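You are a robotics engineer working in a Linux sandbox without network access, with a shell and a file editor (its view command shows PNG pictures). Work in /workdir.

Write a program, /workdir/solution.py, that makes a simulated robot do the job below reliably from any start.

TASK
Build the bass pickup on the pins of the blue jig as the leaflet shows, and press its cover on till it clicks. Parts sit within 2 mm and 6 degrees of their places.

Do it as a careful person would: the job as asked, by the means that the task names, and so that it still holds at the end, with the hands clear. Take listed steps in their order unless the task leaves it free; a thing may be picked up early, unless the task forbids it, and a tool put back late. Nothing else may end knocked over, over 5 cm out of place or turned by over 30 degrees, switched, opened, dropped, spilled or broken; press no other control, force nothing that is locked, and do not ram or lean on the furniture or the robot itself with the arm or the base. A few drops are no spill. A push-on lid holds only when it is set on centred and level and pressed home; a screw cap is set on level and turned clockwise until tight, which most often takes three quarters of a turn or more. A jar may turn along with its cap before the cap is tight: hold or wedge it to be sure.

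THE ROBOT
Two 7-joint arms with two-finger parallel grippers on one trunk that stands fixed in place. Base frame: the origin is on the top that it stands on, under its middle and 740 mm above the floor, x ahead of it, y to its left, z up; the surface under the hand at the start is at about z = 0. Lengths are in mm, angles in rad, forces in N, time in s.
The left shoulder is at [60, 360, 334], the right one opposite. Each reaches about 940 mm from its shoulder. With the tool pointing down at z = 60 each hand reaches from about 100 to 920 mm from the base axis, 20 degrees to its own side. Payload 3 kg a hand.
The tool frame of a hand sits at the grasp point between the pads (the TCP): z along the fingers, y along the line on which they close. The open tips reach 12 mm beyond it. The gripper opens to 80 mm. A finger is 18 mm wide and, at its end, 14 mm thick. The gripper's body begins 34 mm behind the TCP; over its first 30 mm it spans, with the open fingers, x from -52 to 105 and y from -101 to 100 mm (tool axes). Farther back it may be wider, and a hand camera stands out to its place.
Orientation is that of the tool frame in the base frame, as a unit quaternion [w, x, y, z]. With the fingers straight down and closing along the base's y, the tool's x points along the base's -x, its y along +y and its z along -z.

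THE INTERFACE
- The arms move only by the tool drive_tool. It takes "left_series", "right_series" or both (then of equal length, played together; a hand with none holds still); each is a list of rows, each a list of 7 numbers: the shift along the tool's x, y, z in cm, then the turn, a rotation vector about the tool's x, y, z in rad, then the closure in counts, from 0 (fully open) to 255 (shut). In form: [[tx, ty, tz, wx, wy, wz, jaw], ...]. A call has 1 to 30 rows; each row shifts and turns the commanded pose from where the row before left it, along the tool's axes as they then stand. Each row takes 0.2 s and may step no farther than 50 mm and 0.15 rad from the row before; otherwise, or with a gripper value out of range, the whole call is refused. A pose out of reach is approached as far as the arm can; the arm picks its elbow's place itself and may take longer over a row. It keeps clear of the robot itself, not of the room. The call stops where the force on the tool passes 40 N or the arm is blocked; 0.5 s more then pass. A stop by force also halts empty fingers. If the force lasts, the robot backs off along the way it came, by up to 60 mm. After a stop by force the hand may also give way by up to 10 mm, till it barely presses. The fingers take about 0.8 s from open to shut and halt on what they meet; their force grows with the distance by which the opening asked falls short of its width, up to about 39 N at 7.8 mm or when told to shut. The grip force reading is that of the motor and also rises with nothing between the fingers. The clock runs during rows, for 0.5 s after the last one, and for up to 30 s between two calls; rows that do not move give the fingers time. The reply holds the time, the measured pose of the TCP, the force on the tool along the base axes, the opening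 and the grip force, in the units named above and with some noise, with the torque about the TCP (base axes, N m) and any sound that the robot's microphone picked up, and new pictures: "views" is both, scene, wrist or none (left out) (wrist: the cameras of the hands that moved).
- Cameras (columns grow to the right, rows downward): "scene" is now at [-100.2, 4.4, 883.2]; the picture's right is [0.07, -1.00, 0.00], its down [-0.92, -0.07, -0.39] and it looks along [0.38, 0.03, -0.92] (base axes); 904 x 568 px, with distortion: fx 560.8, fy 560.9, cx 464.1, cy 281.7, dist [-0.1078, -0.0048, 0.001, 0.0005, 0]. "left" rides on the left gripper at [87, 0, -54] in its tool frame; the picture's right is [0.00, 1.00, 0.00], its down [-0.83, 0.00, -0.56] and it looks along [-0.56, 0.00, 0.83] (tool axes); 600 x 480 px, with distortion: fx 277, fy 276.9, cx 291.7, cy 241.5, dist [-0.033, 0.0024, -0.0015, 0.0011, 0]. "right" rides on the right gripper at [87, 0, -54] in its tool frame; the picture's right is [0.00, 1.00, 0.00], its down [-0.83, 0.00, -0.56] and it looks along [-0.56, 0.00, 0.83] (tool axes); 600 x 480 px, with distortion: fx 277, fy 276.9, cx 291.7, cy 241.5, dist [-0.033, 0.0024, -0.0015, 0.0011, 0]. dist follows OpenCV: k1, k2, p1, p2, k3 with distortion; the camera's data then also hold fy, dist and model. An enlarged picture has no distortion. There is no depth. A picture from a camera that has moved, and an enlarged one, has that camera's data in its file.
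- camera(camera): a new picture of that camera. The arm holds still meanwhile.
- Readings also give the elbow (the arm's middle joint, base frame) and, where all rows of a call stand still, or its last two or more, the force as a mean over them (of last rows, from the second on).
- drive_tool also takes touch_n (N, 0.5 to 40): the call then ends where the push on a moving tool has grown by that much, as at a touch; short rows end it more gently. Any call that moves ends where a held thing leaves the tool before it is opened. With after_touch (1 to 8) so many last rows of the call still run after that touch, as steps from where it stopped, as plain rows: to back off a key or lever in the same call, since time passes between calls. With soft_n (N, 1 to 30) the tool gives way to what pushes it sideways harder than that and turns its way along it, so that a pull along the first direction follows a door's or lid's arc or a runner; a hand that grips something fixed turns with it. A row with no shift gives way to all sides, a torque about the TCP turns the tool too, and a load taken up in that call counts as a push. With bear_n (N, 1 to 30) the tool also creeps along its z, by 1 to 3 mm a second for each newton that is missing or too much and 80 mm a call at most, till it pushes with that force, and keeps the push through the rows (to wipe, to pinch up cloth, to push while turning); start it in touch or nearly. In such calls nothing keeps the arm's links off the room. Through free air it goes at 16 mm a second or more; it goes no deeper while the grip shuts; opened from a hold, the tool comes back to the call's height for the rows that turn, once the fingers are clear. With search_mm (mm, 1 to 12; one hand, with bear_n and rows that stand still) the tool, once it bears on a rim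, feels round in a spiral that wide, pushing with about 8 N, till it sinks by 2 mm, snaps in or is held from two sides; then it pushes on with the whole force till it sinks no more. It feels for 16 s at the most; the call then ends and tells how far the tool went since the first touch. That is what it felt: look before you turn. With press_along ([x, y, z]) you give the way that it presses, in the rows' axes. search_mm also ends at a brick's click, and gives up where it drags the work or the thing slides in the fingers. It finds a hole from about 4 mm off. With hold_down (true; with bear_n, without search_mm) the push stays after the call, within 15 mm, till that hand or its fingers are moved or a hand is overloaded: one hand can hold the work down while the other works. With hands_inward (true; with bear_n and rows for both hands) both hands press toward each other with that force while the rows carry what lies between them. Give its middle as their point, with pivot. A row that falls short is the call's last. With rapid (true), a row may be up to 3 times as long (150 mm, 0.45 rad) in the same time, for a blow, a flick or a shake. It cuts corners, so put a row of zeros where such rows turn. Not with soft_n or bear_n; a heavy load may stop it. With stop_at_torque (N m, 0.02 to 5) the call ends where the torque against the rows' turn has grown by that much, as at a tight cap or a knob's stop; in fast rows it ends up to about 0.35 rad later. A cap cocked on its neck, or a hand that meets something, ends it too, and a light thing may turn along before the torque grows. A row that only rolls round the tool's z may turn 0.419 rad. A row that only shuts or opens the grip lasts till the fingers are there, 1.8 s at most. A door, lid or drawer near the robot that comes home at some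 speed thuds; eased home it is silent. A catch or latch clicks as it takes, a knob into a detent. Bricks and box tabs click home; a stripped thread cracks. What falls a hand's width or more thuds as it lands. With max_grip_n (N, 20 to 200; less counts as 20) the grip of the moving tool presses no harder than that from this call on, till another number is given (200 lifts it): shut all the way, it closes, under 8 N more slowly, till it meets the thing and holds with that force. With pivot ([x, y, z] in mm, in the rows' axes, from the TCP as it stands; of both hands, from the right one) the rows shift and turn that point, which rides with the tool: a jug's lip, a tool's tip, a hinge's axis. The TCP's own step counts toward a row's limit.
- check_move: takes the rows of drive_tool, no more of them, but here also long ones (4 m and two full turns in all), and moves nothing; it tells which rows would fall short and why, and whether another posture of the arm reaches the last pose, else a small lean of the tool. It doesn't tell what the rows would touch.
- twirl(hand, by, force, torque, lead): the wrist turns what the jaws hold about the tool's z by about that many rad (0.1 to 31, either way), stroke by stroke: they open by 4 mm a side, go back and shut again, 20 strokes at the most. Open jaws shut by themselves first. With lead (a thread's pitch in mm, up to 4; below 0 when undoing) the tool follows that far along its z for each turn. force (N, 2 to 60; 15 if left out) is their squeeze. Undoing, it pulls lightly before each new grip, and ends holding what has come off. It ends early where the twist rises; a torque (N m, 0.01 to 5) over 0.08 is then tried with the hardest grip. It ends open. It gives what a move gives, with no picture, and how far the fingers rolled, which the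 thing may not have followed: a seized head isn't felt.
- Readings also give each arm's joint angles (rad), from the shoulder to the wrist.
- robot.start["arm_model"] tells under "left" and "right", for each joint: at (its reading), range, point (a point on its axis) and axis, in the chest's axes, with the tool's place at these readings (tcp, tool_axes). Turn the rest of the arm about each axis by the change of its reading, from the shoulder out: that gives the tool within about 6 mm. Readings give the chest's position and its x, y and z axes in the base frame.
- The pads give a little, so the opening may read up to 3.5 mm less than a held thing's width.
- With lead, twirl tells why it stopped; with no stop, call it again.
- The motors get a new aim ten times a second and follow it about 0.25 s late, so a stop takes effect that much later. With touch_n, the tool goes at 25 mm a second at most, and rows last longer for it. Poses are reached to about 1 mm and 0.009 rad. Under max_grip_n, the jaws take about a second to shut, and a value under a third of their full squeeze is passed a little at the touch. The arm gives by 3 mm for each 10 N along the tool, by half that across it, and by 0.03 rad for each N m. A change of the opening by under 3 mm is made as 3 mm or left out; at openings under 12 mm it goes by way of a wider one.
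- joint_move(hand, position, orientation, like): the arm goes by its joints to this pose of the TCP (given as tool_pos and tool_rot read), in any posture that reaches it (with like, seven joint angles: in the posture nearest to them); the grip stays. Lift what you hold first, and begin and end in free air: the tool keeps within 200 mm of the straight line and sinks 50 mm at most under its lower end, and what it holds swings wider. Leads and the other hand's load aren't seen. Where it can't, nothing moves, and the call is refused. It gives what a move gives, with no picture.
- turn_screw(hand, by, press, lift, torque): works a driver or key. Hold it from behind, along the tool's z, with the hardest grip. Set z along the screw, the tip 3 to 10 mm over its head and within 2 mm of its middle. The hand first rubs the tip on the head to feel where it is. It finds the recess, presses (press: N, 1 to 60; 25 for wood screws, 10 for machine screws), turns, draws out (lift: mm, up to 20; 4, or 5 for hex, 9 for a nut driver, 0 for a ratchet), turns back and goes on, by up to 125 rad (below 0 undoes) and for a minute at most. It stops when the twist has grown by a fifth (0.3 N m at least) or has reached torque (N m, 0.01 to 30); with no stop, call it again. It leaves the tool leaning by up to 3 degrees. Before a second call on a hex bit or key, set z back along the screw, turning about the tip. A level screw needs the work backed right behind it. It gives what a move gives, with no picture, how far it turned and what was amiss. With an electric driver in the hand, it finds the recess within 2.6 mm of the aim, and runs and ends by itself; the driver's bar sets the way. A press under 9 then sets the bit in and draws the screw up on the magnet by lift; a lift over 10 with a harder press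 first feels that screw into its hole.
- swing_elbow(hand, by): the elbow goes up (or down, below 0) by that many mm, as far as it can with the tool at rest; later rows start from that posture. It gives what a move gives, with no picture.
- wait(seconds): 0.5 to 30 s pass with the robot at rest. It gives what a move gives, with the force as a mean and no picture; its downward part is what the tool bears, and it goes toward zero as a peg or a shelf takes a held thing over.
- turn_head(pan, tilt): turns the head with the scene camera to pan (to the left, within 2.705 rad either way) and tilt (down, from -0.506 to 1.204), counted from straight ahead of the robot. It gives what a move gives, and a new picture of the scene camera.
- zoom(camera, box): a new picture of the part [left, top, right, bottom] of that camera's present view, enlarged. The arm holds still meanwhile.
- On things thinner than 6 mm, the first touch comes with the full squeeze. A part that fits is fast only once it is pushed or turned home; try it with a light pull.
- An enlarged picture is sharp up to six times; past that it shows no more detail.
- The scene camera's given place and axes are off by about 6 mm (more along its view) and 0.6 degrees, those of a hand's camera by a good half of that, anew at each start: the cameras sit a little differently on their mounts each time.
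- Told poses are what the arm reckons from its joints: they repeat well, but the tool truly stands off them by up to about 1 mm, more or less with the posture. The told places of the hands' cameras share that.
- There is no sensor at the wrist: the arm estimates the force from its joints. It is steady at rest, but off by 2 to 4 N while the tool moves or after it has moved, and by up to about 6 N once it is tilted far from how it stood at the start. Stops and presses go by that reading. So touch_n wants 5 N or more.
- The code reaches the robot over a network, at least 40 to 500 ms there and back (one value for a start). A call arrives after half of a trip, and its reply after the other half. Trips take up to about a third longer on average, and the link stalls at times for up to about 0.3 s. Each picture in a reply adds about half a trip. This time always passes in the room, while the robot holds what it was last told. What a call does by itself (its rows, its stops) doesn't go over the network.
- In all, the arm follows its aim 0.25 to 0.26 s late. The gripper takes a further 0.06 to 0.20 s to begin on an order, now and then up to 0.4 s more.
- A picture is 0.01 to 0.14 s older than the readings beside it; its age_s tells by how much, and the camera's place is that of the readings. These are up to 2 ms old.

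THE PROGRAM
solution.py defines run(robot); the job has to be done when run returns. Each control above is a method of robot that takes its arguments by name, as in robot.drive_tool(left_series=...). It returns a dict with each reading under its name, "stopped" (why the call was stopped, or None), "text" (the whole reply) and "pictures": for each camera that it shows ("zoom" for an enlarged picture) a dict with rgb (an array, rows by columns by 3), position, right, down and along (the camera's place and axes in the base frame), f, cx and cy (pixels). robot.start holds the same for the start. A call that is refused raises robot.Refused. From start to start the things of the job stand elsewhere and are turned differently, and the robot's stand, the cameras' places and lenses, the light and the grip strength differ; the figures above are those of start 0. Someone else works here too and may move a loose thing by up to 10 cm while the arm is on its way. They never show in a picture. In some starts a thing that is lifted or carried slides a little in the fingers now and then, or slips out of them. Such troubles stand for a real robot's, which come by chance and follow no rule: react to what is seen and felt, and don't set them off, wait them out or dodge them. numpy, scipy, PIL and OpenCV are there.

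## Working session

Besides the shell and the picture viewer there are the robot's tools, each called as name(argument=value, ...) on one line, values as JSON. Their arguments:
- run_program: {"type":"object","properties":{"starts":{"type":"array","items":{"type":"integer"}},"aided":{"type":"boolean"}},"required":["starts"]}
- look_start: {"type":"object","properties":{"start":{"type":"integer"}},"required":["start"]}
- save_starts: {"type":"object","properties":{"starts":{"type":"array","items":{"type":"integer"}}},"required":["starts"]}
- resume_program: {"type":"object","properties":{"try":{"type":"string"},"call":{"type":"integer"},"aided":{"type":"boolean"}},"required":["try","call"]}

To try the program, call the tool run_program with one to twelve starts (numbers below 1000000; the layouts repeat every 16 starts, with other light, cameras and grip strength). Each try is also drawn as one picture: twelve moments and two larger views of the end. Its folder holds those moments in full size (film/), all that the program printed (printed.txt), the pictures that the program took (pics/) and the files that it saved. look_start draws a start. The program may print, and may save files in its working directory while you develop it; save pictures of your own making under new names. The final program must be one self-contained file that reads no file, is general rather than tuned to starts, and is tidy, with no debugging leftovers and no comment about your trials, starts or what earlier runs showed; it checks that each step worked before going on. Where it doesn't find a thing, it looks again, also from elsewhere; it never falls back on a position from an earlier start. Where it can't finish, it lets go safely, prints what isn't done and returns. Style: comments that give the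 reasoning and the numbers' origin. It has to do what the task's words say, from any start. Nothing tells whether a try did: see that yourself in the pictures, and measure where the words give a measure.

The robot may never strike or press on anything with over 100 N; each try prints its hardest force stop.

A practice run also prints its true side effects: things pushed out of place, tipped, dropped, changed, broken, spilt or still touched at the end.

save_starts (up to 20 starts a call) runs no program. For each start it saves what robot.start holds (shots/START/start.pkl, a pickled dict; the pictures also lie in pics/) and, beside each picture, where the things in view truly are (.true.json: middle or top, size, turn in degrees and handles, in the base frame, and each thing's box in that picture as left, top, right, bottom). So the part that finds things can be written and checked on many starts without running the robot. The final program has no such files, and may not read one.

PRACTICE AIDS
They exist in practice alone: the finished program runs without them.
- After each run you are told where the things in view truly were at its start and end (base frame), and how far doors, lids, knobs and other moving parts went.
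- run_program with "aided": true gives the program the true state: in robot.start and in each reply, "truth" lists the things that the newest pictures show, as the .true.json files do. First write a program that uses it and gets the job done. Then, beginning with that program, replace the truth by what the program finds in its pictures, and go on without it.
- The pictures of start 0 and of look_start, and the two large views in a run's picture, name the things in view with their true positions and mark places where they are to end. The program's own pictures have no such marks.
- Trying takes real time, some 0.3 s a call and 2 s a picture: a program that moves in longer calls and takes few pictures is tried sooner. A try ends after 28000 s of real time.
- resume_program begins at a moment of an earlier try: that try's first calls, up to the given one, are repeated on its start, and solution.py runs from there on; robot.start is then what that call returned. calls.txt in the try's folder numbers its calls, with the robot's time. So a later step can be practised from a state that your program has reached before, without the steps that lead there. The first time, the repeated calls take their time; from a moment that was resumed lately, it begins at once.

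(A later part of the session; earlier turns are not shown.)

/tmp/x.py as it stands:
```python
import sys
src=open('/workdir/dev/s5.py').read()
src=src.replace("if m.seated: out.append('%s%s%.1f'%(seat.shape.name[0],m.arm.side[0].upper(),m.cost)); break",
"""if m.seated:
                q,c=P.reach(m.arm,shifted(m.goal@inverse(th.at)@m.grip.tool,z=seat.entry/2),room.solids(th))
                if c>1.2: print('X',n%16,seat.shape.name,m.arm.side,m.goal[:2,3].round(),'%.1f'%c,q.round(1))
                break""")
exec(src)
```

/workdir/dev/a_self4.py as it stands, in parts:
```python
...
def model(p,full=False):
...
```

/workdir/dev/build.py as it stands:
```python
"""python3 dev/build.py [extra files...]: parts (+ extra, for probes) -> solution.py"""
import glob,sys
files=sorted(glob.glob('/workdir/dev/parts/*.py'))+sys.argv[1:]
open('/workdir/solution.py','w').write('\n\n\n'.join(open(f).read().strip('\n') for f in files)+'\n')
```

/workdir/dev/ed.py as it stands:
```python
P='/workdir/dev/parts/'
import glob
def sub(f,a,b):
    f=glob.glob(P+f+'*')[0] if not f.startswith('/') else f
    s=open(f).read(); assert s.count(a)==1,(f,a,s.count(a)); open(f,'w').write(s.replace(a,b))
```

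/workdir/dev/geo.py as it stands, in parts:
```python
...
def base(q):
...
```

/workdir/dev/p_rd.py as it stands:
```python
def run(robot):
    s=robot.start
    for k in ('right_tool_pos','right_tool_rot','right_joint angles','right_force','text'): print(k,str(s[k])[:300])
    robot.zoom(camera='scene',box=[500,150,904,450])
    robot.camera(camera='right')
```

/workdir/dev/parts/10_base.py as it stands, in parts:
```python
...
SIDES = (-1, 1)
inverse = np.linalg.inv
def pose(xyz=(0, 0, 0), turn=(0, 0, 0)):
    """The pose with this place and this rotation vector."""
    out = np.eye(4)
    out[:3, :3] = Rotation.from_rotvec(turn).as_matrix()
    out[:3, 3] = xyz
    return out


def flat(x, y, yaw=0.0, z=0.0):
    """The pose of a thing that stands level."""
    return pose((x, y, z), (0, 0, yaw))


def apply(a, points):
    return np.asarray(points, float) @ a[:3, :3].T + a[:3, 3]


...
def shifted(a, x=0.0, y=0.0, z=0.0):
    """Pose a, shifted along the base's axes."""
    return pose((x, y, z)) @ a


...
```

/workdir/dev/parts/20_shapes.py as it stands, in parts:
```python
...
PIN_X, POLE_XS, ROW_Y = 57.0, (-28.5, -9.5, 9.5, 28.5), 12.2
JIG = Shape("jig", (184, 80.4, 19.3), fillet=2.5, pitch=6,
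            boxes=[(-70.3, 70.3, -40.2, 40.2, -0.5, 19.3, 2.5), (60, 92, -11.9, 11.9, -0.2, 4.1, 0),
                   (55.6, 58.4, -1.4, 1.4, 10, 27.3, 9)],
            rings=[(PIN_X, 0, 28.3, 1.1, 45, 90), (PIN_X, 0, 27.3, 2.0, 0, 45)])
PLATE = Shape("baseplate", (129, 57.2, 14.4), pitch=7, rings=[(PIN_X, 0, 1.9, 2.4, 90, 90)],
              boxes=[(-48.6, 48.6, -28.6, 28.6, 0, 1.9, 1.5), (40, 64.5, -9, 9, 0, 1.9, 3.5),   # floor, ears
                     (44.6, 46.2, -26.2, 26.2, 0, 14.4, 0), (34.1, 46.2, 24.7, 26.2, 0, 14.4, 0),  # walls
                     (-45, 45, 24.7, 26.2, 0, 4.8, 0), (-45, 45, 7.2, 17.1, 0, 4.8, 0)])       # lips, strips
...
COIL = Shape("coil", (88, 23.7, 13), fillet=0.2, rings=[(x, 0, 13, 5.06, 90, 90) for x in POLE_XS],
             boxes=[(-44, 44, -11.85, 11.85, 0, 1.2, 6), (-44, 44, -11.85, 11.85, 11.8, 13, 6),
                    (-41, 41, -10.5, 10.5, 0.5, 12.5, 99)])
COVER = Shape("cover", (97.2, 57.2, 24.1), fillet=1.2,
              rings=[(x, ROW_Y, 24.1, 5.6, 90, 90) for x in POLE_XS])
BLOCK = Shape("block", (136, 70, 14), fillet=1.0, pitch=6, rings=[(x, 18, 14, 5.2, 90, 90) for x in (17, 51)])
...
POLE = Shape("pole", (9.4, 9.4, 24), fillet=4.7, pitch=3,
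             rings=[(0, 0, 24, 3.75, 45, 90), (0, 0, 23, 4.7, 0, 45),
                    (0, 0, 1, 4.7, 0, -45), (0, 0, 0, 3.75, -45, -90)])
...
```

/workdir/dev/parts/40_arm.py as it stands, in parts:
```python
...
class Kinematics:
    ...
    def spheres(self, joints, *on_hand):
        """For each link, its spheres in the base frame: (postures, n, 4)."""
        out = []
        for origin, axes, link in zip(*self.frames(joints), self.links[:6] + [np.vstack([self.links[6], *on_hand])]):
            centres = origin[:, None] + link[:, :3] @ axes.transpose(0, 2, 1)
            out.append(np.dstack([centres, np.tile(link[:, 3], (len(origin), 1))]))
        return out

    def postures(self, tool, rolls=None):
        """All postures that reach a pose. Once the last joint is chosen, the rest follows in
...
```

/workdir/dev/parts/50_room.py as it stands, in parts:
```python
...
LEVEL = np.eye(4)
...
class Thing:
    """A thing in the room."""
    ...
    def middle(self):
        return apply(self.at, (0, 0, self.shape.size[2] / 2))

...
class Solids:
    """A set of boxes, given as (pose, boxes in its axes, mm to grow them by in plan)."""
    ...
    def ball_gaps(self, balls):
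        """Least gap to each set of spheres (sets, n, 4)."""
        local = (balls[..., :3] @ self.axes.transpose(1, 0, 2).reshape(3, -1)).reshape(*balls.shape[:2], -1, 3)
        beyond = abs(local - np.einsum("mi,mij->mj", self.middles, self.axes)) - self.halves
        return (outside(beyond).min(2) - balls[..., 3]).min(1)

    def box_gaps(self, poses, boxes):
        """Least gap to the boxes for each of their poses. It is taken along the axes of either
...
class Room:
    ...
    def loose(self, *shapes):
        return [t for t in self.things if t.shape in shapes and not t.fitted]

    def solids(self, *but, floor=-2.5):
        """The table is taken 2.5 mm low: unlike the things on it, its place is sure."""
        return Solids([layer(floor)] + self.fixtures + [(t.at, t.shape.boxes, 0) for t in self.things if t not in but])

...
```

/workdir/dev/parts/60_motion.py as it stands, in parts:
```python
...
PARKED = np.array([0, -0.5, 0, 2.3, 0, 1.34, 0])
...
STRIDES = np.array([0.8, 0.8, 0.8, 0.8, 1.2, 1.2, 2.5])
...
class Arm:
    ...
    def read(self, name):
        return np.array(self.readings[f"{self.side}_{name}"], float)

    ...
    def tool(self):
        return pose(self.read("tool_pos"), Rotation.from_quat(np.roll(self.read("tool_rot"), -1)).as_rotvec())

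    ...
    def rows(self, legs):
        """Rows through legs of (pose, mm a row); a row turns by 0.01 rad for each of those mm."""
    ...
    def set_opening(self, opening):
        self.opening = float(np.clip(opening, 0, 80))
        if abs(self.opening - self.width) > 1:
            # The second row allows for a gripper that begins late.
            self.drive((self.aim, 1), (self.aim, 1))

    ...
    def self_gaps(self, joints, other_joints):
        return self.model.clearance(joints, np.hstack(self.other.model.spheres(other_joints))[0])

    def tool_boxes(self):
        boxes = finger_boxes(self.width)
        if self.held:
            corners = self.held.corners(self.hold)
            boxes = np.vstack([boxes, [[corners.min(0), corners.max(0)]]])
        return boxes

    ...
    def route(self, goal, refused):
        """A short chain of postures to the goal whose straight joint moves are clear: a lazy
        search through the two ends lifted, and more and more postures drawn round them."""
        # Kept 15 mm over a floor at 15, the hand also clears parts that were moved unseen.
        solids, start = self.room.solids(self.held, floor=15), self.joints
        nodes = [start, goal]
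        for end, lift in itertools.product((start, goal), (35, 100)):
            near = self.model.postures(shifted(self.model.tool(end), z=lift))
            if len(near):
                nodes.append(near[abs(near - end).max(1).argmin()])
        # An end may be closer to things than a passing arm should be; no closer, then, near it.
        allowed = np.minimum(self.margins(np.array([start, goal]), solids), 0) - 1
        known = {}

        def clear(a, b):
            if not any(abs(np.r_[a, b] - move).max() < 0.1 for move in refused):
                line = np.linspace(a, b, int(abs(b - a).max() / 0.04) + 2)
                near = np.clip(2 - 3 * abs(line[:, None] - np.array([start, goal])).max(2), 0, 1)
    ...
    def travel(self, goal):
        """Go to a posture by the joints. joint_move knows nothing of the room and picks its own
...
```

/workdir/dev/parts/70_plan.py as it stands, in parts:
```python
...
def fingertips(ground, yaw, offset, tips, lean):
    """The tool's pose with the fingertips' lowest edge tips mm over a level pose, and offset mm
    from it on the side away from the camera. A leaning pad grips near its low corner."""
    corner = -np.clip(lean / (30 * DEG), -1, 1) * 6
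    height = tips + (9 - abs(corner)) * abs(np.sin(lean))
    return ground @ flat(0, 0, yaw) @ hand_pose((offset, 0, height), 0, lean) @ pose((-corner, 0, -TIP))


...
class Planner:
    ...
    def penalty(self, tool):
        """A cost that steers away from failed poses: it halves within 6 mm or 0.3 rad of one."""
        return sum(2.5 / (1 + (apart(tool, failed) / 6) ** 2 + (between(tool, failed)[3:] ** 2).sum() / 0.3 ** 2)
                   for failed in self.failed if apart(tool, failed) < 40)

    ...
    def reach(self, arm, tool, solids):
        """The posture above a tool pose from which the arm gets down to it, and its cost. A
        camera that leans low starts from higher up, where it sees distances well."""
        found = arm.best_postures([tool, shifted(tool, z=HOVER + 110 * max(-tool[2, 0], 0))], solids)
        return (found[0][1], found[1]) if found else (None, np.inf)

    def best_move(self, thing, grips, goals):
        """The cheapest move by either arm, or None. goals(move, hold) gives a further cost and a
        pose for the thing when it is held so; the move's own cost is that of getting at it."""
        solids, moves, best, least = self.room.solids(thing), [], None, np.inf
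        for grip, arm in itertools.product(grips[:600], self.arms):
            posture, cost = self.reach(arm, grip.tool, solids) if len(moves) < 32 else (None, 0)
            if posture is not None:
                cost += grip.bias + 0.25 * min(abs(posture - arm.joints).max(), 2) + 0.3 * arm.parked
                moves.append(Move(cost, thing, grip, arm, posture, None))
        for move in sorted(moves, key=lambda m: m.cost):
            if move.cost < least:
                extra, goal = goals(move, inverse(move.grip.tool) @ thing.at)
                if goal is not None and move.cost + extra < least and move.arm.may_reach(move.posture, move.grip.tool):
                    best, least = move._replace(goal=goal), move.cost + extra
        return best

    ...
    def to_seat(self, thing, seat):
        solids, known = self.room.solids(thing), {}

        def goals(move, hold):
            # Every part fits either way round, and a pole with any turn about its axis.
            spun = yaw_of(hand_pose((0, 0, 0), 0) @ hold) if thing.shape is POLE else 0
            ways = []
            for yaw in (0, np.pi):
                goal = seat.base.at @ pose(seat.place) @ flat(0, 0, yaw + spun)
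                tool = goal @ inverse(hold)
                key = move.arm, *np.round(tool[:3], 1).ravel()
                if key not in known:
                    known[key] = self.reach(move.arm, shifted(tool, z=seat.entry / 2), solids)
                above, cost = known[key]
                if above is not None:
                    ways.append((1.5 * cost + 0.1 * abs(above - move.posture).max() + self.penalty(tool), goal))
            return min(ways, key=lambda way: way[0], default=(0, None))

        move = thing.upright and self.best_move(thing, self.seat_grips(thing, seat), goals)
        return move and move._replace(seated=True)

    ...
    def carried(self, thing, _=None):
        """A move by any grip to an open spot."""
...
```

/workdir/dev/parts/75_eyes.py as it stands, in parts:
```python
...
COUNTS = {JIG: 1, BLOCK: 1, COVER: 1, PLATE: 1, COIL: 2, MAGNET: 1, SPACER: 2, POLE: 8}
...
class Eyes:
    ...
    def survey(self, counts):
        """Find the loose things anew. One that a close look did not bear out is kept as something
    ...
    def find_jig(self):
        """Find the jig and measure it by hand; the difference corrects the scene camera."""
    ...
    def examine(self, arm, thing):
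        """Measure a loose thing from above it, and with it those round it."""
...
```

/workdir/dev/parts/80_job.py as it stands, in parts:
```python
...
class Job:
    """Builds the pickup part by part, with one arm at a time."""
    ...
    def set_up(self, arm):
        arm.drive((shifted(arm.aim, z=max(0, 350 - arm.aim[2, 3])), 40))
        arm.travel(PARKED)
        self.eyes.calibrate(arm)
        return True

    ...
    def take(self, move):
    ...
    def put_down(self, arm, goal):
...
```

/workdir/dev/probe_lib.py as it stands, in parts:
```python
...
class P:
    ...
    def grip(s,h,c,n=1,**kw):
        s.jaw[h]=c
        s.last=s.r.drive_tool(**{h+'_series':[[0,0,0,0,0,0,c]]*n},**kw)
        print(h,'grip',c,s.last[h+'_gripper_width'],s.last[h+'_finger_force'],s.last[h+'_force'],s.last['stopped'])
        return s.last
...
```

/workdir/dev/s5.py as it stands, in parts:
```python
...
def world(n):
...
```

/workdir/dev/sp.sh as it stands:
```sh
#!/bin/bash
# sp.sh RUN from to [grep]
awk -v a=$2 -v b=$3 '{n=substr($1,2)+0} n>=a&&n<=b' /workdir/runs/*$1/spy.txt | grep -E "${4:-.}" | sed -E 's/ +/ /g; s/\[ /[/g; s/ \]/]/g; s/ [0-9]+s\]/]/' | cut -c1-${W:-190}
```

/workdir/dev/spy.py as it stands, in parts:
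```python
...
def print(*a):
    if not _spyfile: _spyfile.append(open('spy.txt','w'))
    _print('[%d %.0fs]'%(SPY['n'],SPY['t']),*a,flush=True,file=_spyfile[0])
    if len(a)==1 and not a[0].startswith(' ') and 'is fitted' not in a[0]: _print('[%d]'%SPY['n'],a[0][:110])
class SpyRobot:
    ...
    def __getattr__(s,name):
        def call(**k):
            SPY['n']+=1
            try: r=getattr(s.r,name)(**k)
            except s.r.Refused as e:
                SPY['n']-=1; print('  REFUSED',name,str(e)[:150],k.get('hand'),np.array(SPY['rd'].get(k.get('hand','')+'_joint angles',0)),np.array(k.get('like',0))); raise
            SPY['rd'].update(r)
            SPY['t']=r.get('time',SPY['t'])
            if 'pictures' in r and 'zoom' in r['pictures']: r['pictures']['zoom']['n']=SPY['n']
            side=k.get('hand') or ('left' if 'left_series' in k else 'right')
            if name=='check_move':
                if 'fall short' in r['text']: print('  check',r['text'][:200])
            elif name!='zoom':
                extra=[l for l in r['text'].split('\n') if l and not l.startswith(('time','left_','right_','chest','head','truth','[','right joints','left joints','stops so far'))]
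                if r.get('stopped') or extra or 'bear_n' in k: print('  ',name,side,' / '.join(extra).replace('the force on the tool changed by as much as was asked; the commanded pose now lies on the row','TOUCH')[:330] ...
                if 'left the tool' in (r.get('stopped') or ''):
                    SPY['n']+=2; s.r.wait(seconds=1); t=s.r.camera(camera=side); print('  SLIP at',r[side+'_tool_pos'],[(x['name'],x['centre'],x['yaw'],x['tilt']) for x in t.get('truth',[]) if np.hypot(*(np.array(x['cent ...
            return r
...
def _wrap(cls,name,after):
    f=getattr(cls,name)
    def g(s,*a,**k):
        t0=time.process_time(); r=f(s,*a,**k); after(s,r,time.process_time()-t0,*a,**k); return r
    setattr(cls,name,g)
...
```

```bash
cd /workdir; cat > /tmp/y.py <<'E'
__name__='z'
exec(open('/workdir/dev/s5.py').read())
for n in (22,28):
    room,arms,P=world(n); jig=room.loose(JIG)[0]; jig.fitted=True; room.things=[jig]
    for dx,dy,z in ((0,0,45),(-28,12,50),(28,12,50),(28,-12,50),(-28,-12,50)):
        out=[]
        for arm in arms:
            cs=[P.reach(arm,fingertips(jig.at@flat(dx,dy),yaw,0,z,0),room.solids()) for yaw in (0,np.pi)]
            out.append('%s %s'%(arm.side,[(round(float(c),1),None if q is None else q[[3]].round(2)) for q,c in cs]))
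        print(n,apply(jig.at,(dx,dy,0)).round(),*out)
E
OMP_NUM_THREADS=1 python3 /tmp/y.py | sed 's/array//g'
```

```text
22 [ 341. -409.    0.] left [(inf, None), (inf, None)] right [(3.8, ([2.95])), (3.8, ([2.95]))]
22 [ 329. -437.    0.] left [(inf, None), (inf, None)] right [(4.0, ([2.97])), (4.0, ([2.97]))]
22 [ 329. -381.    0.] left [(1.0, ([0.92])), (0.2, ([0.93]))] right [(7.1, ([2.61])), (7.1, ([2.61]))]
22 [ 353. -381.    0.] left [(1.2, ([0.78])), (0.2, ([0.8]))] right [(3.8, ([2.95])), (3.8, ([2.95]))]
22 [ 353. -437.    0.] left [(inf, None), (inf, None)] right [(3.5, ([2.9])), (3.5, ([2.9]))]
28 [ 339. -306.    0.] left [(0.8, ([1.44])), (0.2, ([1.45]))] right [(4.0, ([2.98])), (4.0, ([2.98]))]
28 [ 326. -334.    0.] left [(0.8, ([1.31])), (0.2, ([1.32]))] right [(7.1, ([2.62])), (7.1, ([2.62]))]
28 [ 327. -278.    0.] left [(0.8, ([1.61])), (0.2, ([1.62]))] right [(4.1, ([2.99])), (4.1, ([2.99]))]
28 [ 351. -278.    0.] left [(0.9, ([1.55])), (0.2, ([1.57]))] right [(3.7, ([2.92])), (3.7, ([2.92]))]
28 [ 350. -334.    0.] left [(0.9, ([1.24])), (0.2, ([1.26]))] right [(3.9, ([2.96])), (3.9, ([2.96]))]
```

```bash
cd /workdir; python3 - <<'E'
exec(open('/workdir/dev/ed.py').read())
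sub('70','''        pose for the thing when it is held so; the move's own cost is that of getting at it."""
        solids, moves, best, least = self.room.solids(thing), [], None, np.inf''','''        pose for the thing when it is held so."""
        solids, moves, best, least = self.room.solids(thing), [], None, np.inf''')
sub('70',"best, least = move._replace(goal=goal), move.cost + extra","least = move.cost + extra\n                    best = move._replace(goal=goal, cost=least)")
sub('70','''        solids, known = self.room.solids(thing), {}

        def goals''','''        solids, known, place = self.room.solids(thing), {}, seat.base.at @ pose(seat.place)
        # What the better arm pays at the seat is paid in any case; only the rest is worth a detour.
        tools = [fingertips(place, yaw, seat.offsets[0], seat.tips + seat.entry / 2, 0) for yaw in (0, np.pi)]
        easiest = min(5, *(self.reach(arm, tool, solids)[1] for arm in self.arms for tool in tools))

        def goals''')
sub('70',"goal = seat.base.at @ pose(seat.place) @ flat(0, 0, yaw + spun)","goal = place @ flat(0, 0, yaw + spun)")
sub('70',"ways.append((1.5 * cost + 0.1 * abs(above - move.posture).max() + self.penalty(tool), goal))",
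 "extra = 1.5 * max(cost - easiest, 0) + 0.1 * abs(above - move.posture).max()\n                    ways.append((extra + self.penalty(tool), goal))")
sub('60','''            if len(near):
                nodes.append(near[abs(near - end).max(1).argmin()])''','''            nodes += sorted(near[abs(near - end).max(1) < 0.8], key=lambda joints: abs(joints - end).max())[:1]''')
E
python3 dev/build.py; export OMP_NUM_THREADS=1; (python3 /tmp/x.py 16 17 18 19 20 21 22 23 > /tmp/a2.txt 2>&1 &  python3 /tmp/x.py 24 25 26 27 28 29 30 31 > /tmp/b2.txt 2>&1; wait); grep -h "^X" /tmp/a2.txt /tmp/b2.txt | sed -E 's/ +/ /g' | head -50;  f="/tmp/a2.txt /tmp/b2.txt";  cat $f | grep -c ": carry";  cat $f | grep -c "DRAG"; cat $f | grep -E "<<|Error"
```

```text
X 6 spacer right [ 362. -409.] 1.6 [-0.2 -0. 0. 3. 0. 0.2 1.4]
X 6 spacer right [ 320. -409.] 4.1 [ 1.8 0.6 -1.6 3. 1.4 0.6 0.5]
X 6 coil right [ 353. -409.] 3.5 [ 1.7 0.7 -1.5 2.9 1.3 0.7 0.5]
X 6 pole right [ 353. -437.] 3.5 [ 1.7 0.8 -1.6 2.9 1.4 0.9 0.4]
X 6 pole right [ 353. -418.] 3.6 [ 1.8 0.8 -1.6 2.9 1.4 0.9 -2.6]
X 6 pole right [ 353. -399.] 3.7 [ 1.8 0.8 -1.6 2.9 1.4 0.9 0.6]
X 6 pole right [ 328. -437.] 4.0 [ 1.8 0.9 -1.6 3. 1.4 0.9 -2.7]
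X 6 pole right [ 329. -418.] 4.2 [ 1.9 0.9 -1.6 3. 1.4 0.9 0.5]
X 6 pole right [ 329. -399.] 5.1 [ 1.9 0.9 -1.6 3. 1.4 0.9 -2.6]
X 6 cover right [ 341. -409.] 3.8 [ 1.8 0.7 -1.6 3. 1.4 0.8 -2.6]
X 12 spacer right [ 360. -306.] 1.6 [ 0.2 -0. 0. 3. 0. 0.2 -1.3]
31
13
     <<no loose pole is in sight 0s>>
     <<no loose pole is in sight 0s>> 
     <<no loose pole is in sight 0s>> 
     <<no loose pole is in sight 0s>>
```

```bash
cd /workdir; python3 dev/build.py dev/spy.py
```

```text
(no output)
```

run_program(starts=[70,76,86,80], aided=true)

```text
start 70: the program ran to its end; ended at 1106 s after 661 calls; force stops 1, the hardest at 57 N; side effects: none; picture: runs/040_start70/film.png
truly, at the start (base frame, mm): brass baseplate middle [384.0, -269.0, 7.0], turned 97.0 degrees; ceramic bar magnet middle [159.0, -475.0, 4.0], turned 180.0 degrees; maple spacer middle [338.0, -562.0, 4.0], turned -81.0 degrees; wound coil middle [246.0, -198.0, 7.0], turned 74.0 degrees; maple spacer middle [405.0, -602.0, 4.0], turned -120.0 degrees; wound coil middle [460.0, -435.0, 7.0], turned -6.0 degrees; steel pole piece middle [217.0, -733.0, 12.0], turned 131.0 degrees; steel pole piece middle [462.0, -392.0, 12.0], turned -20.0 degrees; steel pole piece middle [491.0, -522.0, 12.0], turned -156.0 degrees; steel pole piece middle [216.0, -697.0, 12.0], turned 124.0 degrees; steel pole piece middle [149.0, -413.0, 12.0], turned -144.0 degrees; steel pole piece middle [539.0, -664.0, 12.0], turned 141.0 degrees; steel pole piece middle [282.0, -398.0, 12.0], turned -158.0 degrees; steel pole piece middle [239.0, -434.0, 12.0], turned -170.0 degrees; cream pickup cover middle [476.0, -203.0, 12.0], turned -91.0 degrees; ukulele neck leaflet middle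 [627.0, 48.0, 133.0], turned -90.0 degrees
truly, at the end (base frame, mm): brass baseplate middle [340.0, -408.0, 27.0], turned 90.0 degrees; wound coil middle [328.0, -407.0, 37.0], turned 90.0 degrees; wound coil middle [352.0, -407.0, 37.0], turned -90.0 degrees; steel pole piece middle [328.0, -379.0, 37.0], turned 124.0 degrees; steel pole piece middle [352.0, -436.0, 37.0], turned -105.0 degrees; steel pole piece middle [352.0, -398.0, 37.0], turned -75.0 degrees; steel pole piece middle [328.0, -435.0, 37.0], turned 103.0 degrees; steel pole piece middle [351.0, -379.0, 37.0], turned -135.0 degrees; steel pole piece middle [328.0, -417.0, 37.0], turned 131.0 degrees; steel pole piece middle [328.0, -397.0, 37.0], turned 75.0 degrees; steel pole piece middle [352.0, -416.0, 37.0], turned 135.0 degrees; cream pickup cover middle [340.0, -408.0, 34.0], turned -90.0 degrees; bass pickup leaflet middle [625.0, -403.0, 133.0], turned -88.0 degrees; polish spray middle [575.0, 428.0, 51.0], turned -90.0 degrees; wax tin middle [490.0, 343.0, 20.0], turned -90.0 degrees; lemon oil middle [575.0, 338.0, 38.0], turned -90.0 degrees
[390] fitting the pole: the arm was stopped on its way: stopped in row 15 (right hand): the force on the tool passed
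[655] the pickup is built and its cover has clicked

start 76: the program ran to its end; ended at 978 s after 625 calls; force stops 0; side effects: none; picture: runs/040_start76/film.png
truly, at the start (base frame, mm): brass baseplate middle [221.0, -189.0, 7.0], turned 3.0 degrees; ceramic bar magnet middle [402.0, -206.0, 4.0], turned 84.0 degrees; maple spacer middle [347.0, -447.0, 4.0], turned -72.0 degrees; wound coil middle [318.0, -79.0, 7.0], turned -75.0 degrees; maple spacer middle [416.0, -462.0, 4.0], turned -101.0 degrees; wound coil middle [255.0, -278.0, 7.0], turned 43.0 degrees; steel pole piece middle [455.0, -326.0, 12.0], turned 6.0 degrees; steel pole piece middle [386.0, -394.0, 12.0], turned 114.0 degrees; steel pole piece middle [426.0, -169.0, 5.0], turned -96.0 degrees; steel pole piece middle [334.0, -515.0, 12.0], turned -111.0 degrees; cream pickup cover middle [423.0, -69.0, 12.0], turned 132.0 degrees; ukulele neck leaflet middle [627.0, 148.0, 133.0], turned -90.0 degrees; bass pickup leaflet middle [633.0, -360.0, 133.0], turned -89.0 degrees; pole block middle [252.0, -492.0, 7.0], turned -90.0 degrees
truly, at the end (base frame, mm): brass baseplate middle [340.0, -308.0, 27.0], turned -90.0 degrees; wound coil middle [328.0, -308.0, 37.0], turned -90.0 degrees; wound coil middle [353.0, -307.0, 37.0], turned 90.0 degrees; steel pole piece middle [329.0, -317.0, 37.0], turned 132.0 degrees; steel pole piece middle [354.0, -336.0, 37.0], turned -16.0 degrees; steel pole piece middle [353.0, -298.0, 37.0], turned 110.0 degrees; steel pole piece middle [328.0, -280.0, 37.0], turned -81.0 degrees; steel pole piece middle [328.0, -298.0, 37.0], turned -80.0 degrees; steel pole piece middle [353.0, -317.0, 37.0], turned -153.0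 degrees; steel pole piece middle [329.0, -337.0, 37.0], turned 161.0 degrees; steel pole piece middle [353.0, -279.0, 37.0], turned 118.0 degrees; cream pickup cover middle [340.0, -308.0, 34.0], turned -90.0 degrees; bass pickup leaflet middle [633.0, -360.0, 133.0], turned -89.0 degrees; wax tin middle [490.0, 443.0, 20.0], turned -90.0 degrees; lemon oil middle [575.0, 438.0, 38.0], turned -90.0 degrees; ukulele neck leaflet middle [627.0, 148.0, 133.0], turned -90.0 degrees
[47] fitting the baseplate: the baseplate is not where it was seen
[620] the pickup is built and its cover has clicked

start 86: the program ran to its end; ended at 1144 s after 651 calls; force stops 1, the hardest at 47 N; side effects: none; picture: runs/040_start86/film.png
truly, at the start (base frame, mm): brass baseplate middle [384.0, -269.0, 7.0], turned 97.0 degrees; ceramic bar magnet middle [159.0, -475.0, 4.0], turned 180.0 degrees; maple spacer middle [338.0, -562.0, 4.0], turned -81.0 degrees; wound coil middle [246.0, -198.0, 7.0], turned 74.0 degrees; maple spacer middle [405.0, -602.0, 4.0], turned -120.0 degrees; wound coil middle [460.0, -435.0, 7.0], turned -6.0 degrees; steel pole piece middle [217.0, -733.0, 12.0], turned 131.0 degrees; steel pole piece middle [462.0, -392.0, 12.0], turned -20.0 degrees; steel pole piece middle [491.0, -522.0, 12.0], turned -156.0 degrees; steel pole piece middle [216.0, -697.0, 12.0], turned 124.0 degrees; steel pole piece middle [149.0, -413.0, 12.0], turned -144.0 degrees; steel pole piece middle [539.0, -664.0, 12.0], turned 141.0 degrees; steel pole piece middle [282.0, -398.0, 12.0], turned -158.0 degrees; steel pole piece middle [239.0, -434.0, 12.0], turned -170.0 degrees; cream pickup cover middle [476.0, -203.0, 12.0], turned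 -91.0 degrees; ukulele neck leaflet middle [627.0, 48.0, 133.0], turned -90.0 degrees
truly, at the end (base frame, mm): brass baseplate middle [340.0, -407.0, 27.0], turned 90.0 degrees; wound coil middle [327.0, -408.0, 37.0], turned 91.0 degrees; wound coil middle [352.0, -407.0, 37.0], turned -90.0 degrees; steel pole piece middle [328.0, -399.0, 37.0], turned -132.0 degrees; steel pole piece middle [352.0, -435.0, 37.0], turned -135.0 degrees; steel pole piece middle [352.0, -398.0, 37.0], turned 91.0 degrees; steel pole piece middle [328.0, -436.0, 37.0], turned 106.0 degrees; steel pole piece middle [352.0, -379.0, 37.0], turned -90.0 degrees; steel pole piece middle [328.0, -417.0, 37.0], turned 105.0 degrees; steel pole piece middle [328.0, -379.0, 37.0], turned 17.0 degrees; steel pole piece middle [352.0, -417.0, 37.0], turned -56.0 degrees; cream pickup cover middle [340.0, -407.0, 34.0], turned -90.0 degrees; bass pickup leaflet middle [625.0, -403.0, 133.0], turned -88.0 degrees; polish spray middle [575.0, 428.0, 51.0], turned -90.0 degrees; wax tin middle [490.0, 343.0, 20.0], turned -90.0 degrees; lemon oil middle [575.0, 338.0, 38.0], turned -90.0 degrees
[384] fitting the pole: the arm was stopped on its way: stopped in row 15 (right hand): the force on the tool passed
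[645] the pickup is built and its cover has clicked

start 80: the program ran to its end; ended at 722 s after 502 calls; force stops 0; side effects: none; picture: runs/040_start80/film.png
truly, at the start (base frame, mm): brass baseplate middle [264.0, 72.0, 7.0], turned 60.0 degrees; ceramic bar magnet middle [493.0, -178.0, 4.0], turned -86.0 degrees; maple spacer middle [318.0, -162.0, 4.0], turned -101.0 degrees; wound coil middle [197.0, -49.0, 7.0], turned 169.0 degrees; maple spacer middle [438.0, -168.0, 4.0], turned -89.0 degrees; wound coil middle [317.0, 223.0, 7.0], turned -108.0 degrees; steel pole piece middle [236.0, -90.0, 12.0], turned 108.0 degrees; steel pole piece middle [416.0, -55.0, 12.0], turned 31.0 degrees; steel pole piece middle [78.0, -246.0, 12.0], turned -119.0 degrees; steel pole piece middle [432.0, -101.0, 12.0], turned -77.0 degrees; steel pole piece middle [103.0, -172.0, 12.0], turned 13.0 degrees; steel pole piece middle [354.0, -158.0, 12.0], turned -111.0 degrees; steel pole piece middle [294.0, -34.0, 12.0], turned 142.0 degrees; steel pole piece middle [427.0, -274.0, 12.0], turned -46.0 degrees; cream pickup cover middle [430.0, 185.0, 12.0], turned -66.0 degrees; bass pickup leaflet middle [623.0, -24.0, 133.0], turned -88.0 degrees
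truly, at the end (base frame, mm): brass baseplate middle [340.0, -7.0, 27.0], turned 90.0 degrees; ceramic bar magnet middle [340.0, -7.0, 26.0], turned -90.0 degrees; wound coil middle [353.0, -7.0, 37.0], turned 91.0 degrees; maple spacer middle [319.0, -7.0, 26.0], turned -90.0 degrees; wound coil middle [328.0, -8.0, 37.0], turned -90.0 degrees; steel pole piece middle [352.0, 22.0, 37.0], turned 110.0 degrees; steel pole piece middle [353.0, -16.0, 37.0], turned -37.0 degrees; steel pole piece middle [328.0, 20.0, 37.0], turned -35.0 degrees; steel pole piece middle [352.0, 3.0, 37.0], turned -139.0 degrees; steel pole piece middle [328.0, -18.0, 37.0], turned 17.0 degrees; steel pole piece middle [328.0, -37.0, 37.0], turned -42.0 degrees; steel pole piece middle [353.0, -36.0, 37.0], turned -130.0 degrees; steel pole piece middle [328.0, 2.0, 37.0], turned -88.0 degrees; cream pickup cover middle [340.0, -7.0, 34.0], turned -90.0 degrees; ukulele neck leaflet middle [627.0, 448.0, 133.0], turned -90.0 degrees
[395] fitting the pole: the fingers met something on their way down
[498] the pickup is built and its cover has clicked
```

```bash
cd /workdir; W=330 dev/sp.sh 040_start70 372 396 "PLAN|joint_move|drive|check |REFUSED|took" | cut -c1-300;  sed -n '384,394p' runs/040_start70/calls.txt | tr '\n' ';'; echo; W=250 dev/sp.sh 040_start80 385 412 "PLAN|drive|fitting|took"
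```

```text
[372] check right hand would fall short: row 1 (row 1: the arm would meet the robot's body; short by 198.0 mm and 2.374 rad; another posture of the arm reaches the last pose)
[372] PLAN pole [148. -414.] carry right lean 65 yaw -31 open 17.4 cost 5.0 to [268. -112.] q [-0.55 0.27 0. 2.84 0. 1.17 0.] 2.6s
[380] PLAN pole [148. -414.] carry right lean 65 yaw -31 open 17.4 cost 4.6 to [268. -112.] q [-0.55 0.27 0. 2.84 0. 1.17 0.] 2.8s
[386] drive_tool right stopped in row 9 (right hand): TOUCH's line, as far along as the tool got F [1.8, 0.6, 4.1] w 17.2
[386] drive {'touch_n': 8} off [-0.48 -0.09 0.45 0.12 -0.1 -0.02] F [1.8 0.6 4.1] T [-0.08 -0.25 0.07] z 28.3
[387] took pole w 8.2 hold [-23.12 0.11 15.95 132.11 50.73 125.13]
[388] drive_tool right right hand out of reach, approached as far as the arm can: row 3 (row 3: the arm would meet the robot's body; short by 11.0 mm and 0.0 rad) F [2.1, 0.6, 4.3] w 8.2
[390] drive_tool right stopped in row 15 (right hand): the force on the tool passed its limit at 57 N (the readings are from after the stop); the commanded pose is now the measured one F [-1.9, -1.2, 3.5] w 8.2
[395] drive_tool right stopped in row 13 (right hand): TOUCH's line, as far along as the tool got F [3.8, -0.5, 3.8] w 8.2
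[395] drive {'touch_n': 8} off [0.89 -0.11 -1.17 -0.04 0.05 -0.04] F [3.8 -0.5 3.8] T [0.05 -0.17 -0.15] z 28.3
384 625.4 s drive_tool;385 625.6 s check_move;386 628.4 s drive_tool;387 630.0 s drive_tool;388 631.2 s drive_tool;389 631.5 s check_move;390 635.5 s drive_tool;391 637.1 s drive_tool;392 639.0 s joint_move;393 640.4 s joint_move;394 641.6 s wait;
[389] PLAN pole [78. -247.] carry left lean 60 yaw 66 open 17.4 cost 5.3 to [268. 104.] q [1.53 0.55 -0.07 2.18 2.41 0.73 0.35] 2.3s
[395] drive {'touch_n': 8} off [-0.71 -2.68 -2.94 -0.31 -0.13 1.7] F [0.4 -0.2 1.5] T [0.36 -0.01 0.08] z 27.1
[395] fitting the pole: the fingers met something on their way down
```

```bash
cd /workdir; python3 dev/build.py; cat > /tmp/y.py <<'E'
__name__='z'
exec(open('/workdir/dev/s5.py').read())
np.set_printoptions(precision=2,suppress=True,linewidth=200)
room,arms,P=world(22); jig=room.loose(JIG)[0]; jig.fitted=True; jig.at=flat(339,-409,np.pi/2)
pole=min(room.loose(POLE),key=lambda t:np.hypot(*(t.middle[:2]-(149,-413))))
plate=Thing(PLATE,jig.at@pose((0,0,19.3)))
coils=[Thing(COIL,plate.at@pose((0,s*12.2,9.8))) for s in SIDES]
ps=[Thing(POLE,coils[0].at@pose((x,0,-5))) for x in POLE_XS]
room.things=[jig,plate,pole]+coils+ps+room.loose(BLOCK,COVER)
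for t in [plate]+coils+ps: t.fitted=True
arm=arms[1]
def put(a,q):
    T=a.model.tool(q); a.readings.update({a.side+'_joint angles':q,a.side+'_tool_pos':T[:3,3],a.side+'_tool_rot':np.roll(Rotation.from_matrix(T[:3,:3]).as_quat(),1),a.side+'_gripper_width':8.2}); a.aim=T
put(arms[0],PARKED); put(arm,PARKED)
m=P.carried(pole); print(m.arm.side,m.posture,m.goal[:2,3])
hold=inverse(m.grip.tool)@pole.at
Q=arm.model.postures(shifted(m.grip.tool,z=29)); q=Q[abs(Q-m.posture).max(1).argmin()]
put(arm,q); arm.held,arm.hold=pole,hold
g,_=P.reach(arm,m.goal@inverse(hold),room.solids(pole))
route=arm.route(g,[]); print(q,route)
node=route[0]; piece=np.linspace(q,node,int((abs(node-q)/STRIDES).max())+2)[1]
line=np.linspace(q,piece,7); poses=[arm.model.tool(s) for s in line[1:]]
S=Solids([(t.at,t.shape.boxes,0) for t in room.things if t is not pole]); n=0; at=arm.aim
for j,T in zip(line[1:],poses):
    arm.aim=at; n+=len(arm.rows([(T,12)])); at=T
    sp=arm.model.spheres(j); B=np.hstack(sp)[0]; gp=S.ball_gaps(B[:,None]); k=gp.argmin()
    print(n,T[:3,3].round(),j,'self',arm.self_gaps(j,PARKED).round(),'room',gp[k].round(),B[k].round(),'tool',apply(inverse(T),B[k,:3]).round(),'fing',S.box_gaps(T,arm.tool_boxes()).round())
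E
OMP_NUM_THREADS=1 python3 /tmp/y.py | sed 's/array//g'; ls runs/040_start70/film
```

```text
right [-0.54  0.27 -0.    2.84  0.    1.17 -0.  ] [310.41 -69.51]
[-0.54  0.32 -0.    2.83  0.    1.13 -0.  ] [([-0.54, -0.1 , -0.  ,  2.89, -0.  ,  1.48, -0.  ]), ([ 0.85,  0.5 ,  0.03,  1.92, -0.05,  1.85, -0.02]), ([ 0.87,  0.71,  0.01,  1.89, -0.05,  1.68, -0.02])]
2 [ 156. -417.   74.] [-0.54  0.25 -0.    2.84 -0.    1.19 -0.  ] self [29.] room 47.0 [ 208. -462.   63.   16.] tool [-39. -12. -57.] fing [86.]
4 [ 157. -418.   91.] [-0.54  0.18 -0.    2.85 -0.    1.25 -0.  ] self [30.] room 61.0 [ 209. -463.   80.   16.] tool [-39. -12. -57.] fing [97.]
6 [ 157. -418.  108.] [-0.54  0.11 -0.    2.86 -0.    1.31 -0.  ] self [32.] room 75.0 [ 210. -463.   97.   16.] tool [-39. -12. -57.] fing [106.]
8 [ 157. -418.  125.] [-0.54  0.04 -0.    2.87 -0.    1.37 -0.  ] self [31.] room 91.0 [ 209. -463.  114.   16.] tool [-39. -12. -57.] fing [118.]
10 [ 155. -417.  141.] [-0.54 -0.03 -0.    2.88 -0.    1.43 -0.  ] self [30.] room 107.0 [ 208. -462.  130.   16.] tool [-39. -12. -57.] fing [132.]
12 [ 153. -415.  157.] [-0.54 -0.1  -0.    2.89 -0.    1.48 -0.  ] self [30.] room 122.0 [ 206. -461.  146.   16.] tool [-39. -12. -57.] fing [147.]
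00_0s.png
01_34s.png
02_86s.png
03_125s.png
04_176s.png
05_248s.png
06_384s.png
07_529s.png
08_653s.png
09_768s.png
10_949s.png
11_1106s.png
```

```bash
cd /workdir; sed -i 's/^m=P.carried(pole)/P.spots=np.array([[268.,-112]]); m=P.carried(pole)/' /tmp/y.py; OMP_NUM_THREADS=1 python3 /tmp/y.py | sed 's/array//g'; W=200 dev/sp.sh 040_start70 396 412 "PLAN|FIND"
```

```text
right [-0.54  0.27 -0.    2.84  0.    1.17 -0.  ] [ 268. -112.]
[-0.54  0.32 -0.    2.83  0.    1.13 -0.  ] [([-0.54,  0.17,  0.  ,  2.86, -0.  ,  1.25, -0.  ]), ([ 0.89,  0.51,  0.  ,  2.15, -0.03,  1.62, -0.01]), ([ 0.89,  0.59, -0.  ,  2.12, -0.03,  1.56, -0.01])]
1 [ 153. -416.   63.] [-0.54  0.29 -0.    2.83 -0.    1.15 -0.  ] self [27.] room 40.0 [ 206. -461.   52.   16.] tool [-39. -12. -57.] fing [79.]
2 [ 154. -416.   69.] [-0.54  0.27  0.    2.84 -0.    1.17 -0.  ] self [27.] room 44.0 [ 206. -461.   58.   16.] tool [-39. -12. -57.] fing [83.]
3 [ 154. -416.   75.] [-0.54  0.24  0.    2.84 -0.    1.19 -0.  ] self [27.] room 48.0 [ 206. -461.   64.   16.] tool [-39. -12. -57.] fing [88.]
4 [ 154. -416.   81.] [-0.54  0.22  0.    2.85 -0.    1.21 -0.  ] self [27.] room 53.0 [ 206. -461.   69.   16.] tool [-39. -12. -57.] fing [92.]
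5 [ 153. -416.   87.] [-0.54  0.19  0.    2.86 -0.    1.23 -0.  ] self [27.] room 58.0 [ 206. -461.   75.   16.] tool [-39. -12. -57.] fing [97.]
6 [ 153. -415.   92.] [-0.54  0.17  0.    2.86 -0.    1.25 -0.  ] self [26.] room 63.0 [ 206. -461.   81.   16.] tool [-39. -12. -57.] fing [101.]
[405] FIND {'block': 1, 'cover': 1, 'pole': 5} -> co(476,-200|97) po(314,-60|87) po(266,-109|84) po(542,-669|68) 1.6s
[405] PLAN pole [266. -109.] seat left lean -0 yaw -69 open 17.4 cost 1.0 to [352. -379.] q [1.16 0.39 0. 2.35 -0. 0.41 -0.04] 1.3s
[411] PLAN pole [269. -112.] seat left lean -0 yaw -69 open 17.4 cost 0.4 to [352. -379.] q [1.15 0.39 0. 2.33 -0. 0.42 -0.05] 1.2s
```

```bash
cd /workdir; cat >> dev/spy.py <<'E'
def _rt(s,r,dt,goal,refused):
    if len(r)>1 or refused or s.self_gaps(s.joints,PARKED)[0]<35: print('   route',s.side,s.joints,'->',*r)
_wrap(Arm,'route',_rt)
E
cat > dev/p_swing.py <<'E'
def _build(job):
    job.room.fixtures=[(LEVEL, np.array([[(450, -900, 0), (900, 900, 270)]]), 0)]
    for arm in job.arms: job.set_up(arm)
    jig=job.eyes.find_jig(); job.eyes.survey(COUNTS); room=job.room
    plate=Thing(PLATE,jig.at@pose((0,0,19.3)))
    coils=[Thing(COIL,plate.at@pose((0,s*12.2,9.8))) for s in SIDES]
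    ps=[Thing(POLE,coils[0].at@pose((x,0,-5))) for x in POLE_XS]
    for t in [plate]+coils+ps: t.fitted=True
    room.things+=[plate]+coils+ps
    near=lambda x,y: min(room.things,key=lambda t:np.hypot(*(t.middle[:2]-(x,y))))
    pole=near(149,-413)
    for t in (near(239,-434),near(159,-475)):
        m=job.planner.carried(t); m.arm.other.travel(PARKED); m.arm.set_opening(80); m.arm.travel(m.posture); job.eyes.examine(m.arm,t); m=job.planner.carried(t); m.arm.other.travel(PARKED); m.arm.travel(m.posture); job.take(m); job.put_down(m.arm,m.goal)
    room.things.remove(near(282,-398))
    job.planner.spots=np.array([[268.,-112]])
    for t in list(room.things):
        if np.hypot(*(t.middle[:2]-(268,-112)))<130: room.things.remove(t)
    m=job.planner.carried(pole); m.arm.other.travel(PARKED); m.arm.set_opening(80); m.arm.travel(m.posture); job.eyes.examine(m.arm,pole); m=job.planner.carried(pole)
    job.take(m); arm=m.arm
    g,_=job.planner.reach(arm,m.goal@inverse(arm.hold),room.solids(pole)); q=arm.joints
    route=arm.route(g,[]); print(' ROUTE',q,route)
    job.robot.zoom(camera='scene',box=[450,150,904,450])
Job.build=_build
Job.clear_hands=lambda s: None
E
python3 dev/build.py dev/spy.py dev/p_swing.py
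```

```text
(no output)
```

run_program(starts=[70], aided=true)

```text
start 70: the program ran to its end; ended at 188 s after 127 calls; force stops 0; side effects: bp pole4 is still touched; picture: runs/041_start70/film.png
truly, at the start (base frame, mm): brass baseplate middle [384.0, -269.0, 7.0], turned 97.0 degrees; ceramic bar magnet middle [159.0, -475.0, 4.0], turned 180.0 degrees; maple spacer middle [338.0, -562.0, 4.0], turned -81.0 degrees; wound coil middle [246.0, -198.0, 7.0], turned 74.0 degrees; maple spacer middle [405.0, -602.0, 4.0], turned -120.0 degrees; wound coil middle [460.0, -435.0, 7.0], turned -6.0 degrees; steel pole piece middle [217.0, -733.0, 12.0], turned 131.0 degrees; steel pole piece middle [462.0, -392.0, 12.0], turned -20.0 degrees; steel pole piece middle [491.0, -522.0, 12.0], turned -156.0 degrees; steel pole piece middle [216.0, -697.0, 12.0], turned 124.0 degrees; steel pole piece middle [149.0, -413.0, 12.0], turned -144.0 degrees; steel pole piece middle [539.0, -664.0, 12.0], turned 141.0 degrees; steel pole piece middle [282.0, -398.0, 12.0], turned -158.0 degrees; steel pole piece middle [239.0, -434.0, 12.0], turned -170.0 degrees; cream pickup cover middle [476.0, -203.0, 12.0], turned -91.0 degrees; ukulele neck leaflet middle [627.0, 48.0, 133.0], turned -90.0 degrees
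truly, at the end (base frame, mm): brass baseplate middle [384.0, -269.0, 7.0], turned 97.0 degrees; ceramic bar magnet middle [220.0, -63.0, 4.0], turned -120.0 degrees; wound coil middle [246.0, -198.0, 7.0], turned 74.0 degrees; wound coil middle [460.0, -435.0, 7.0], turned -6.0 degrees; steel pole piece middle [217.0, -733.0, 12.0], turned 131.0 degrees; steel pole piece middle [462.0, -392.0, 12.0], turned -20.0 degrees; steel pole piece middle [149.0, -414.0, 12.0], turned -144.0 degrees; steel pole piece middle [539.0, -664.0, 12.0], turned 141.0 degrees; steel pole piece middle [315.0, -64.0, 12.0], turned -143.0 degrees; cream pickup cover middle [476.0, -203.0, 12.0], turned -91.0 degrees; polish spray middle [575.0, 428.0, 51.0], turned -90.0 degrees; wax tin middle [490.0, 343.0, 20.0], turned -90.0 degrees; lemon oil middle [575.0, 338.0, 38.0], turned -90.0 degrees; wooden care box middle [569.0, 382.0, 15.0], turned -90.0 degrees
[125] the pickup is built and its cover has clicked
```

```bash
cd /workdir; W=330 dev/sp.sh 041_start70 100 130 "route|ROUTE|took|check " | sed 's/array//g'; ls runs/041_start70/pics/*zoom.png | tail -1; cp $(ls runs/041_start70/pics/*zoom.png | tail -1) pics/m.png
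```

```text
[100] check right hand would fall short: row 1 (row 1: the arm would meet the robot's body; short by 113.0 mm and 0.454 rad; no clear posture reaches the last pose from here)
[101] check right hand would fall short: row 1 (row 1: the arm would meet the robot's body; short by 108.0 mm and 0.401 rad; no clear posture reaches the last pose from here)
[102] check right hand would fall short: row 1 (row 1: the arm would meet the robot's body; short by 100.0 mm and 0.332 rad; no clear posture reaches the last pose from here)
[103] check right hand would fall short: row 1 (row 1: the arm would meet the robot's body; short by 113.0 mm and 0.454 rad; no clear posture reaches the last pose from here)
[104] check right hand would fall short: row 1 (row 1: the arm would meet the robot's body; short by 117.0 mm and 0.506 rad; no clear posture reaches the last pose from here)
[105] check right hand would fall short: row 1 (row 1: the arm would meet the robot's body; short by 108.0 mm and 0.401 rad; no clear posture reaches the last pose from here)
[106] check right hand would fall short: row 1 (row 1: the arm would meet the robot's body; short by 120.0 mm and 0.576 rad; no clear posture reaches the last pose from here)
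[107] check right hand would fall short: row 1 (row 1: the arm would meet the robot's body; short by 117.0 mm and 0.506 rad; no clear posture reaches the last pose from here)
[108] check right hand would fall short: row 1 (row 1: the arm would meet the robot's body; short by 107.0 mm and 0.436 rad; another posture of the arm reaches the last pose)
[109] check right hand would fall short: row 1 (row 1: the arm would meet the robot's body; short by 100.0 mm and 0.401 rad; another posture of the arm reaches the last pose)
[110] route right [1.05 0.55 0.01 2.13 0.01 1.36 0.01] -> [-0.55 -0.01 -0. 2.96 -0. 1.14 -0.] [-0.55 0.16 -0. 2.94 0. 1.01 -0.]
[113] route right [-0.15 -0.01 -0.4 2.96 -0.01 1.14 0.] -> [-0.55 0.16 -0. 2.94 0. 1.01 -0.]
[123] took pole w 8.2 hold [-23.7 0.07 16.39 131.92 50.88 125.13]
[124] route right [-0.17 0.46 -0.28 2.78 0.18 1.07 -0.15] -> [-0.22 0.3 -0.27 2.83 0.1 1.16 -0.09] [0.92 0.5 0.01 2.15 -0.09 1.62 -0.05] [0.93 0.59 -0. 2.13 -0.09 1.56 -0.05]
[124] ROUTE [-0.17 0.46 -0.28 2.78 0.18 1.07 -0.15] [([-0.22, 0.3 , -0.27, 2.83, 0.1 , 1.16, -0.09]), ([0.92, 0.5 , 0.01, 2.15, -0.09, 1.62, -0.05]), ([0.93, 0.59, -0. , 2.13, -0.09, 1.56, -0.05])]
runs/041_start70/pics/152_zoom.png
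```

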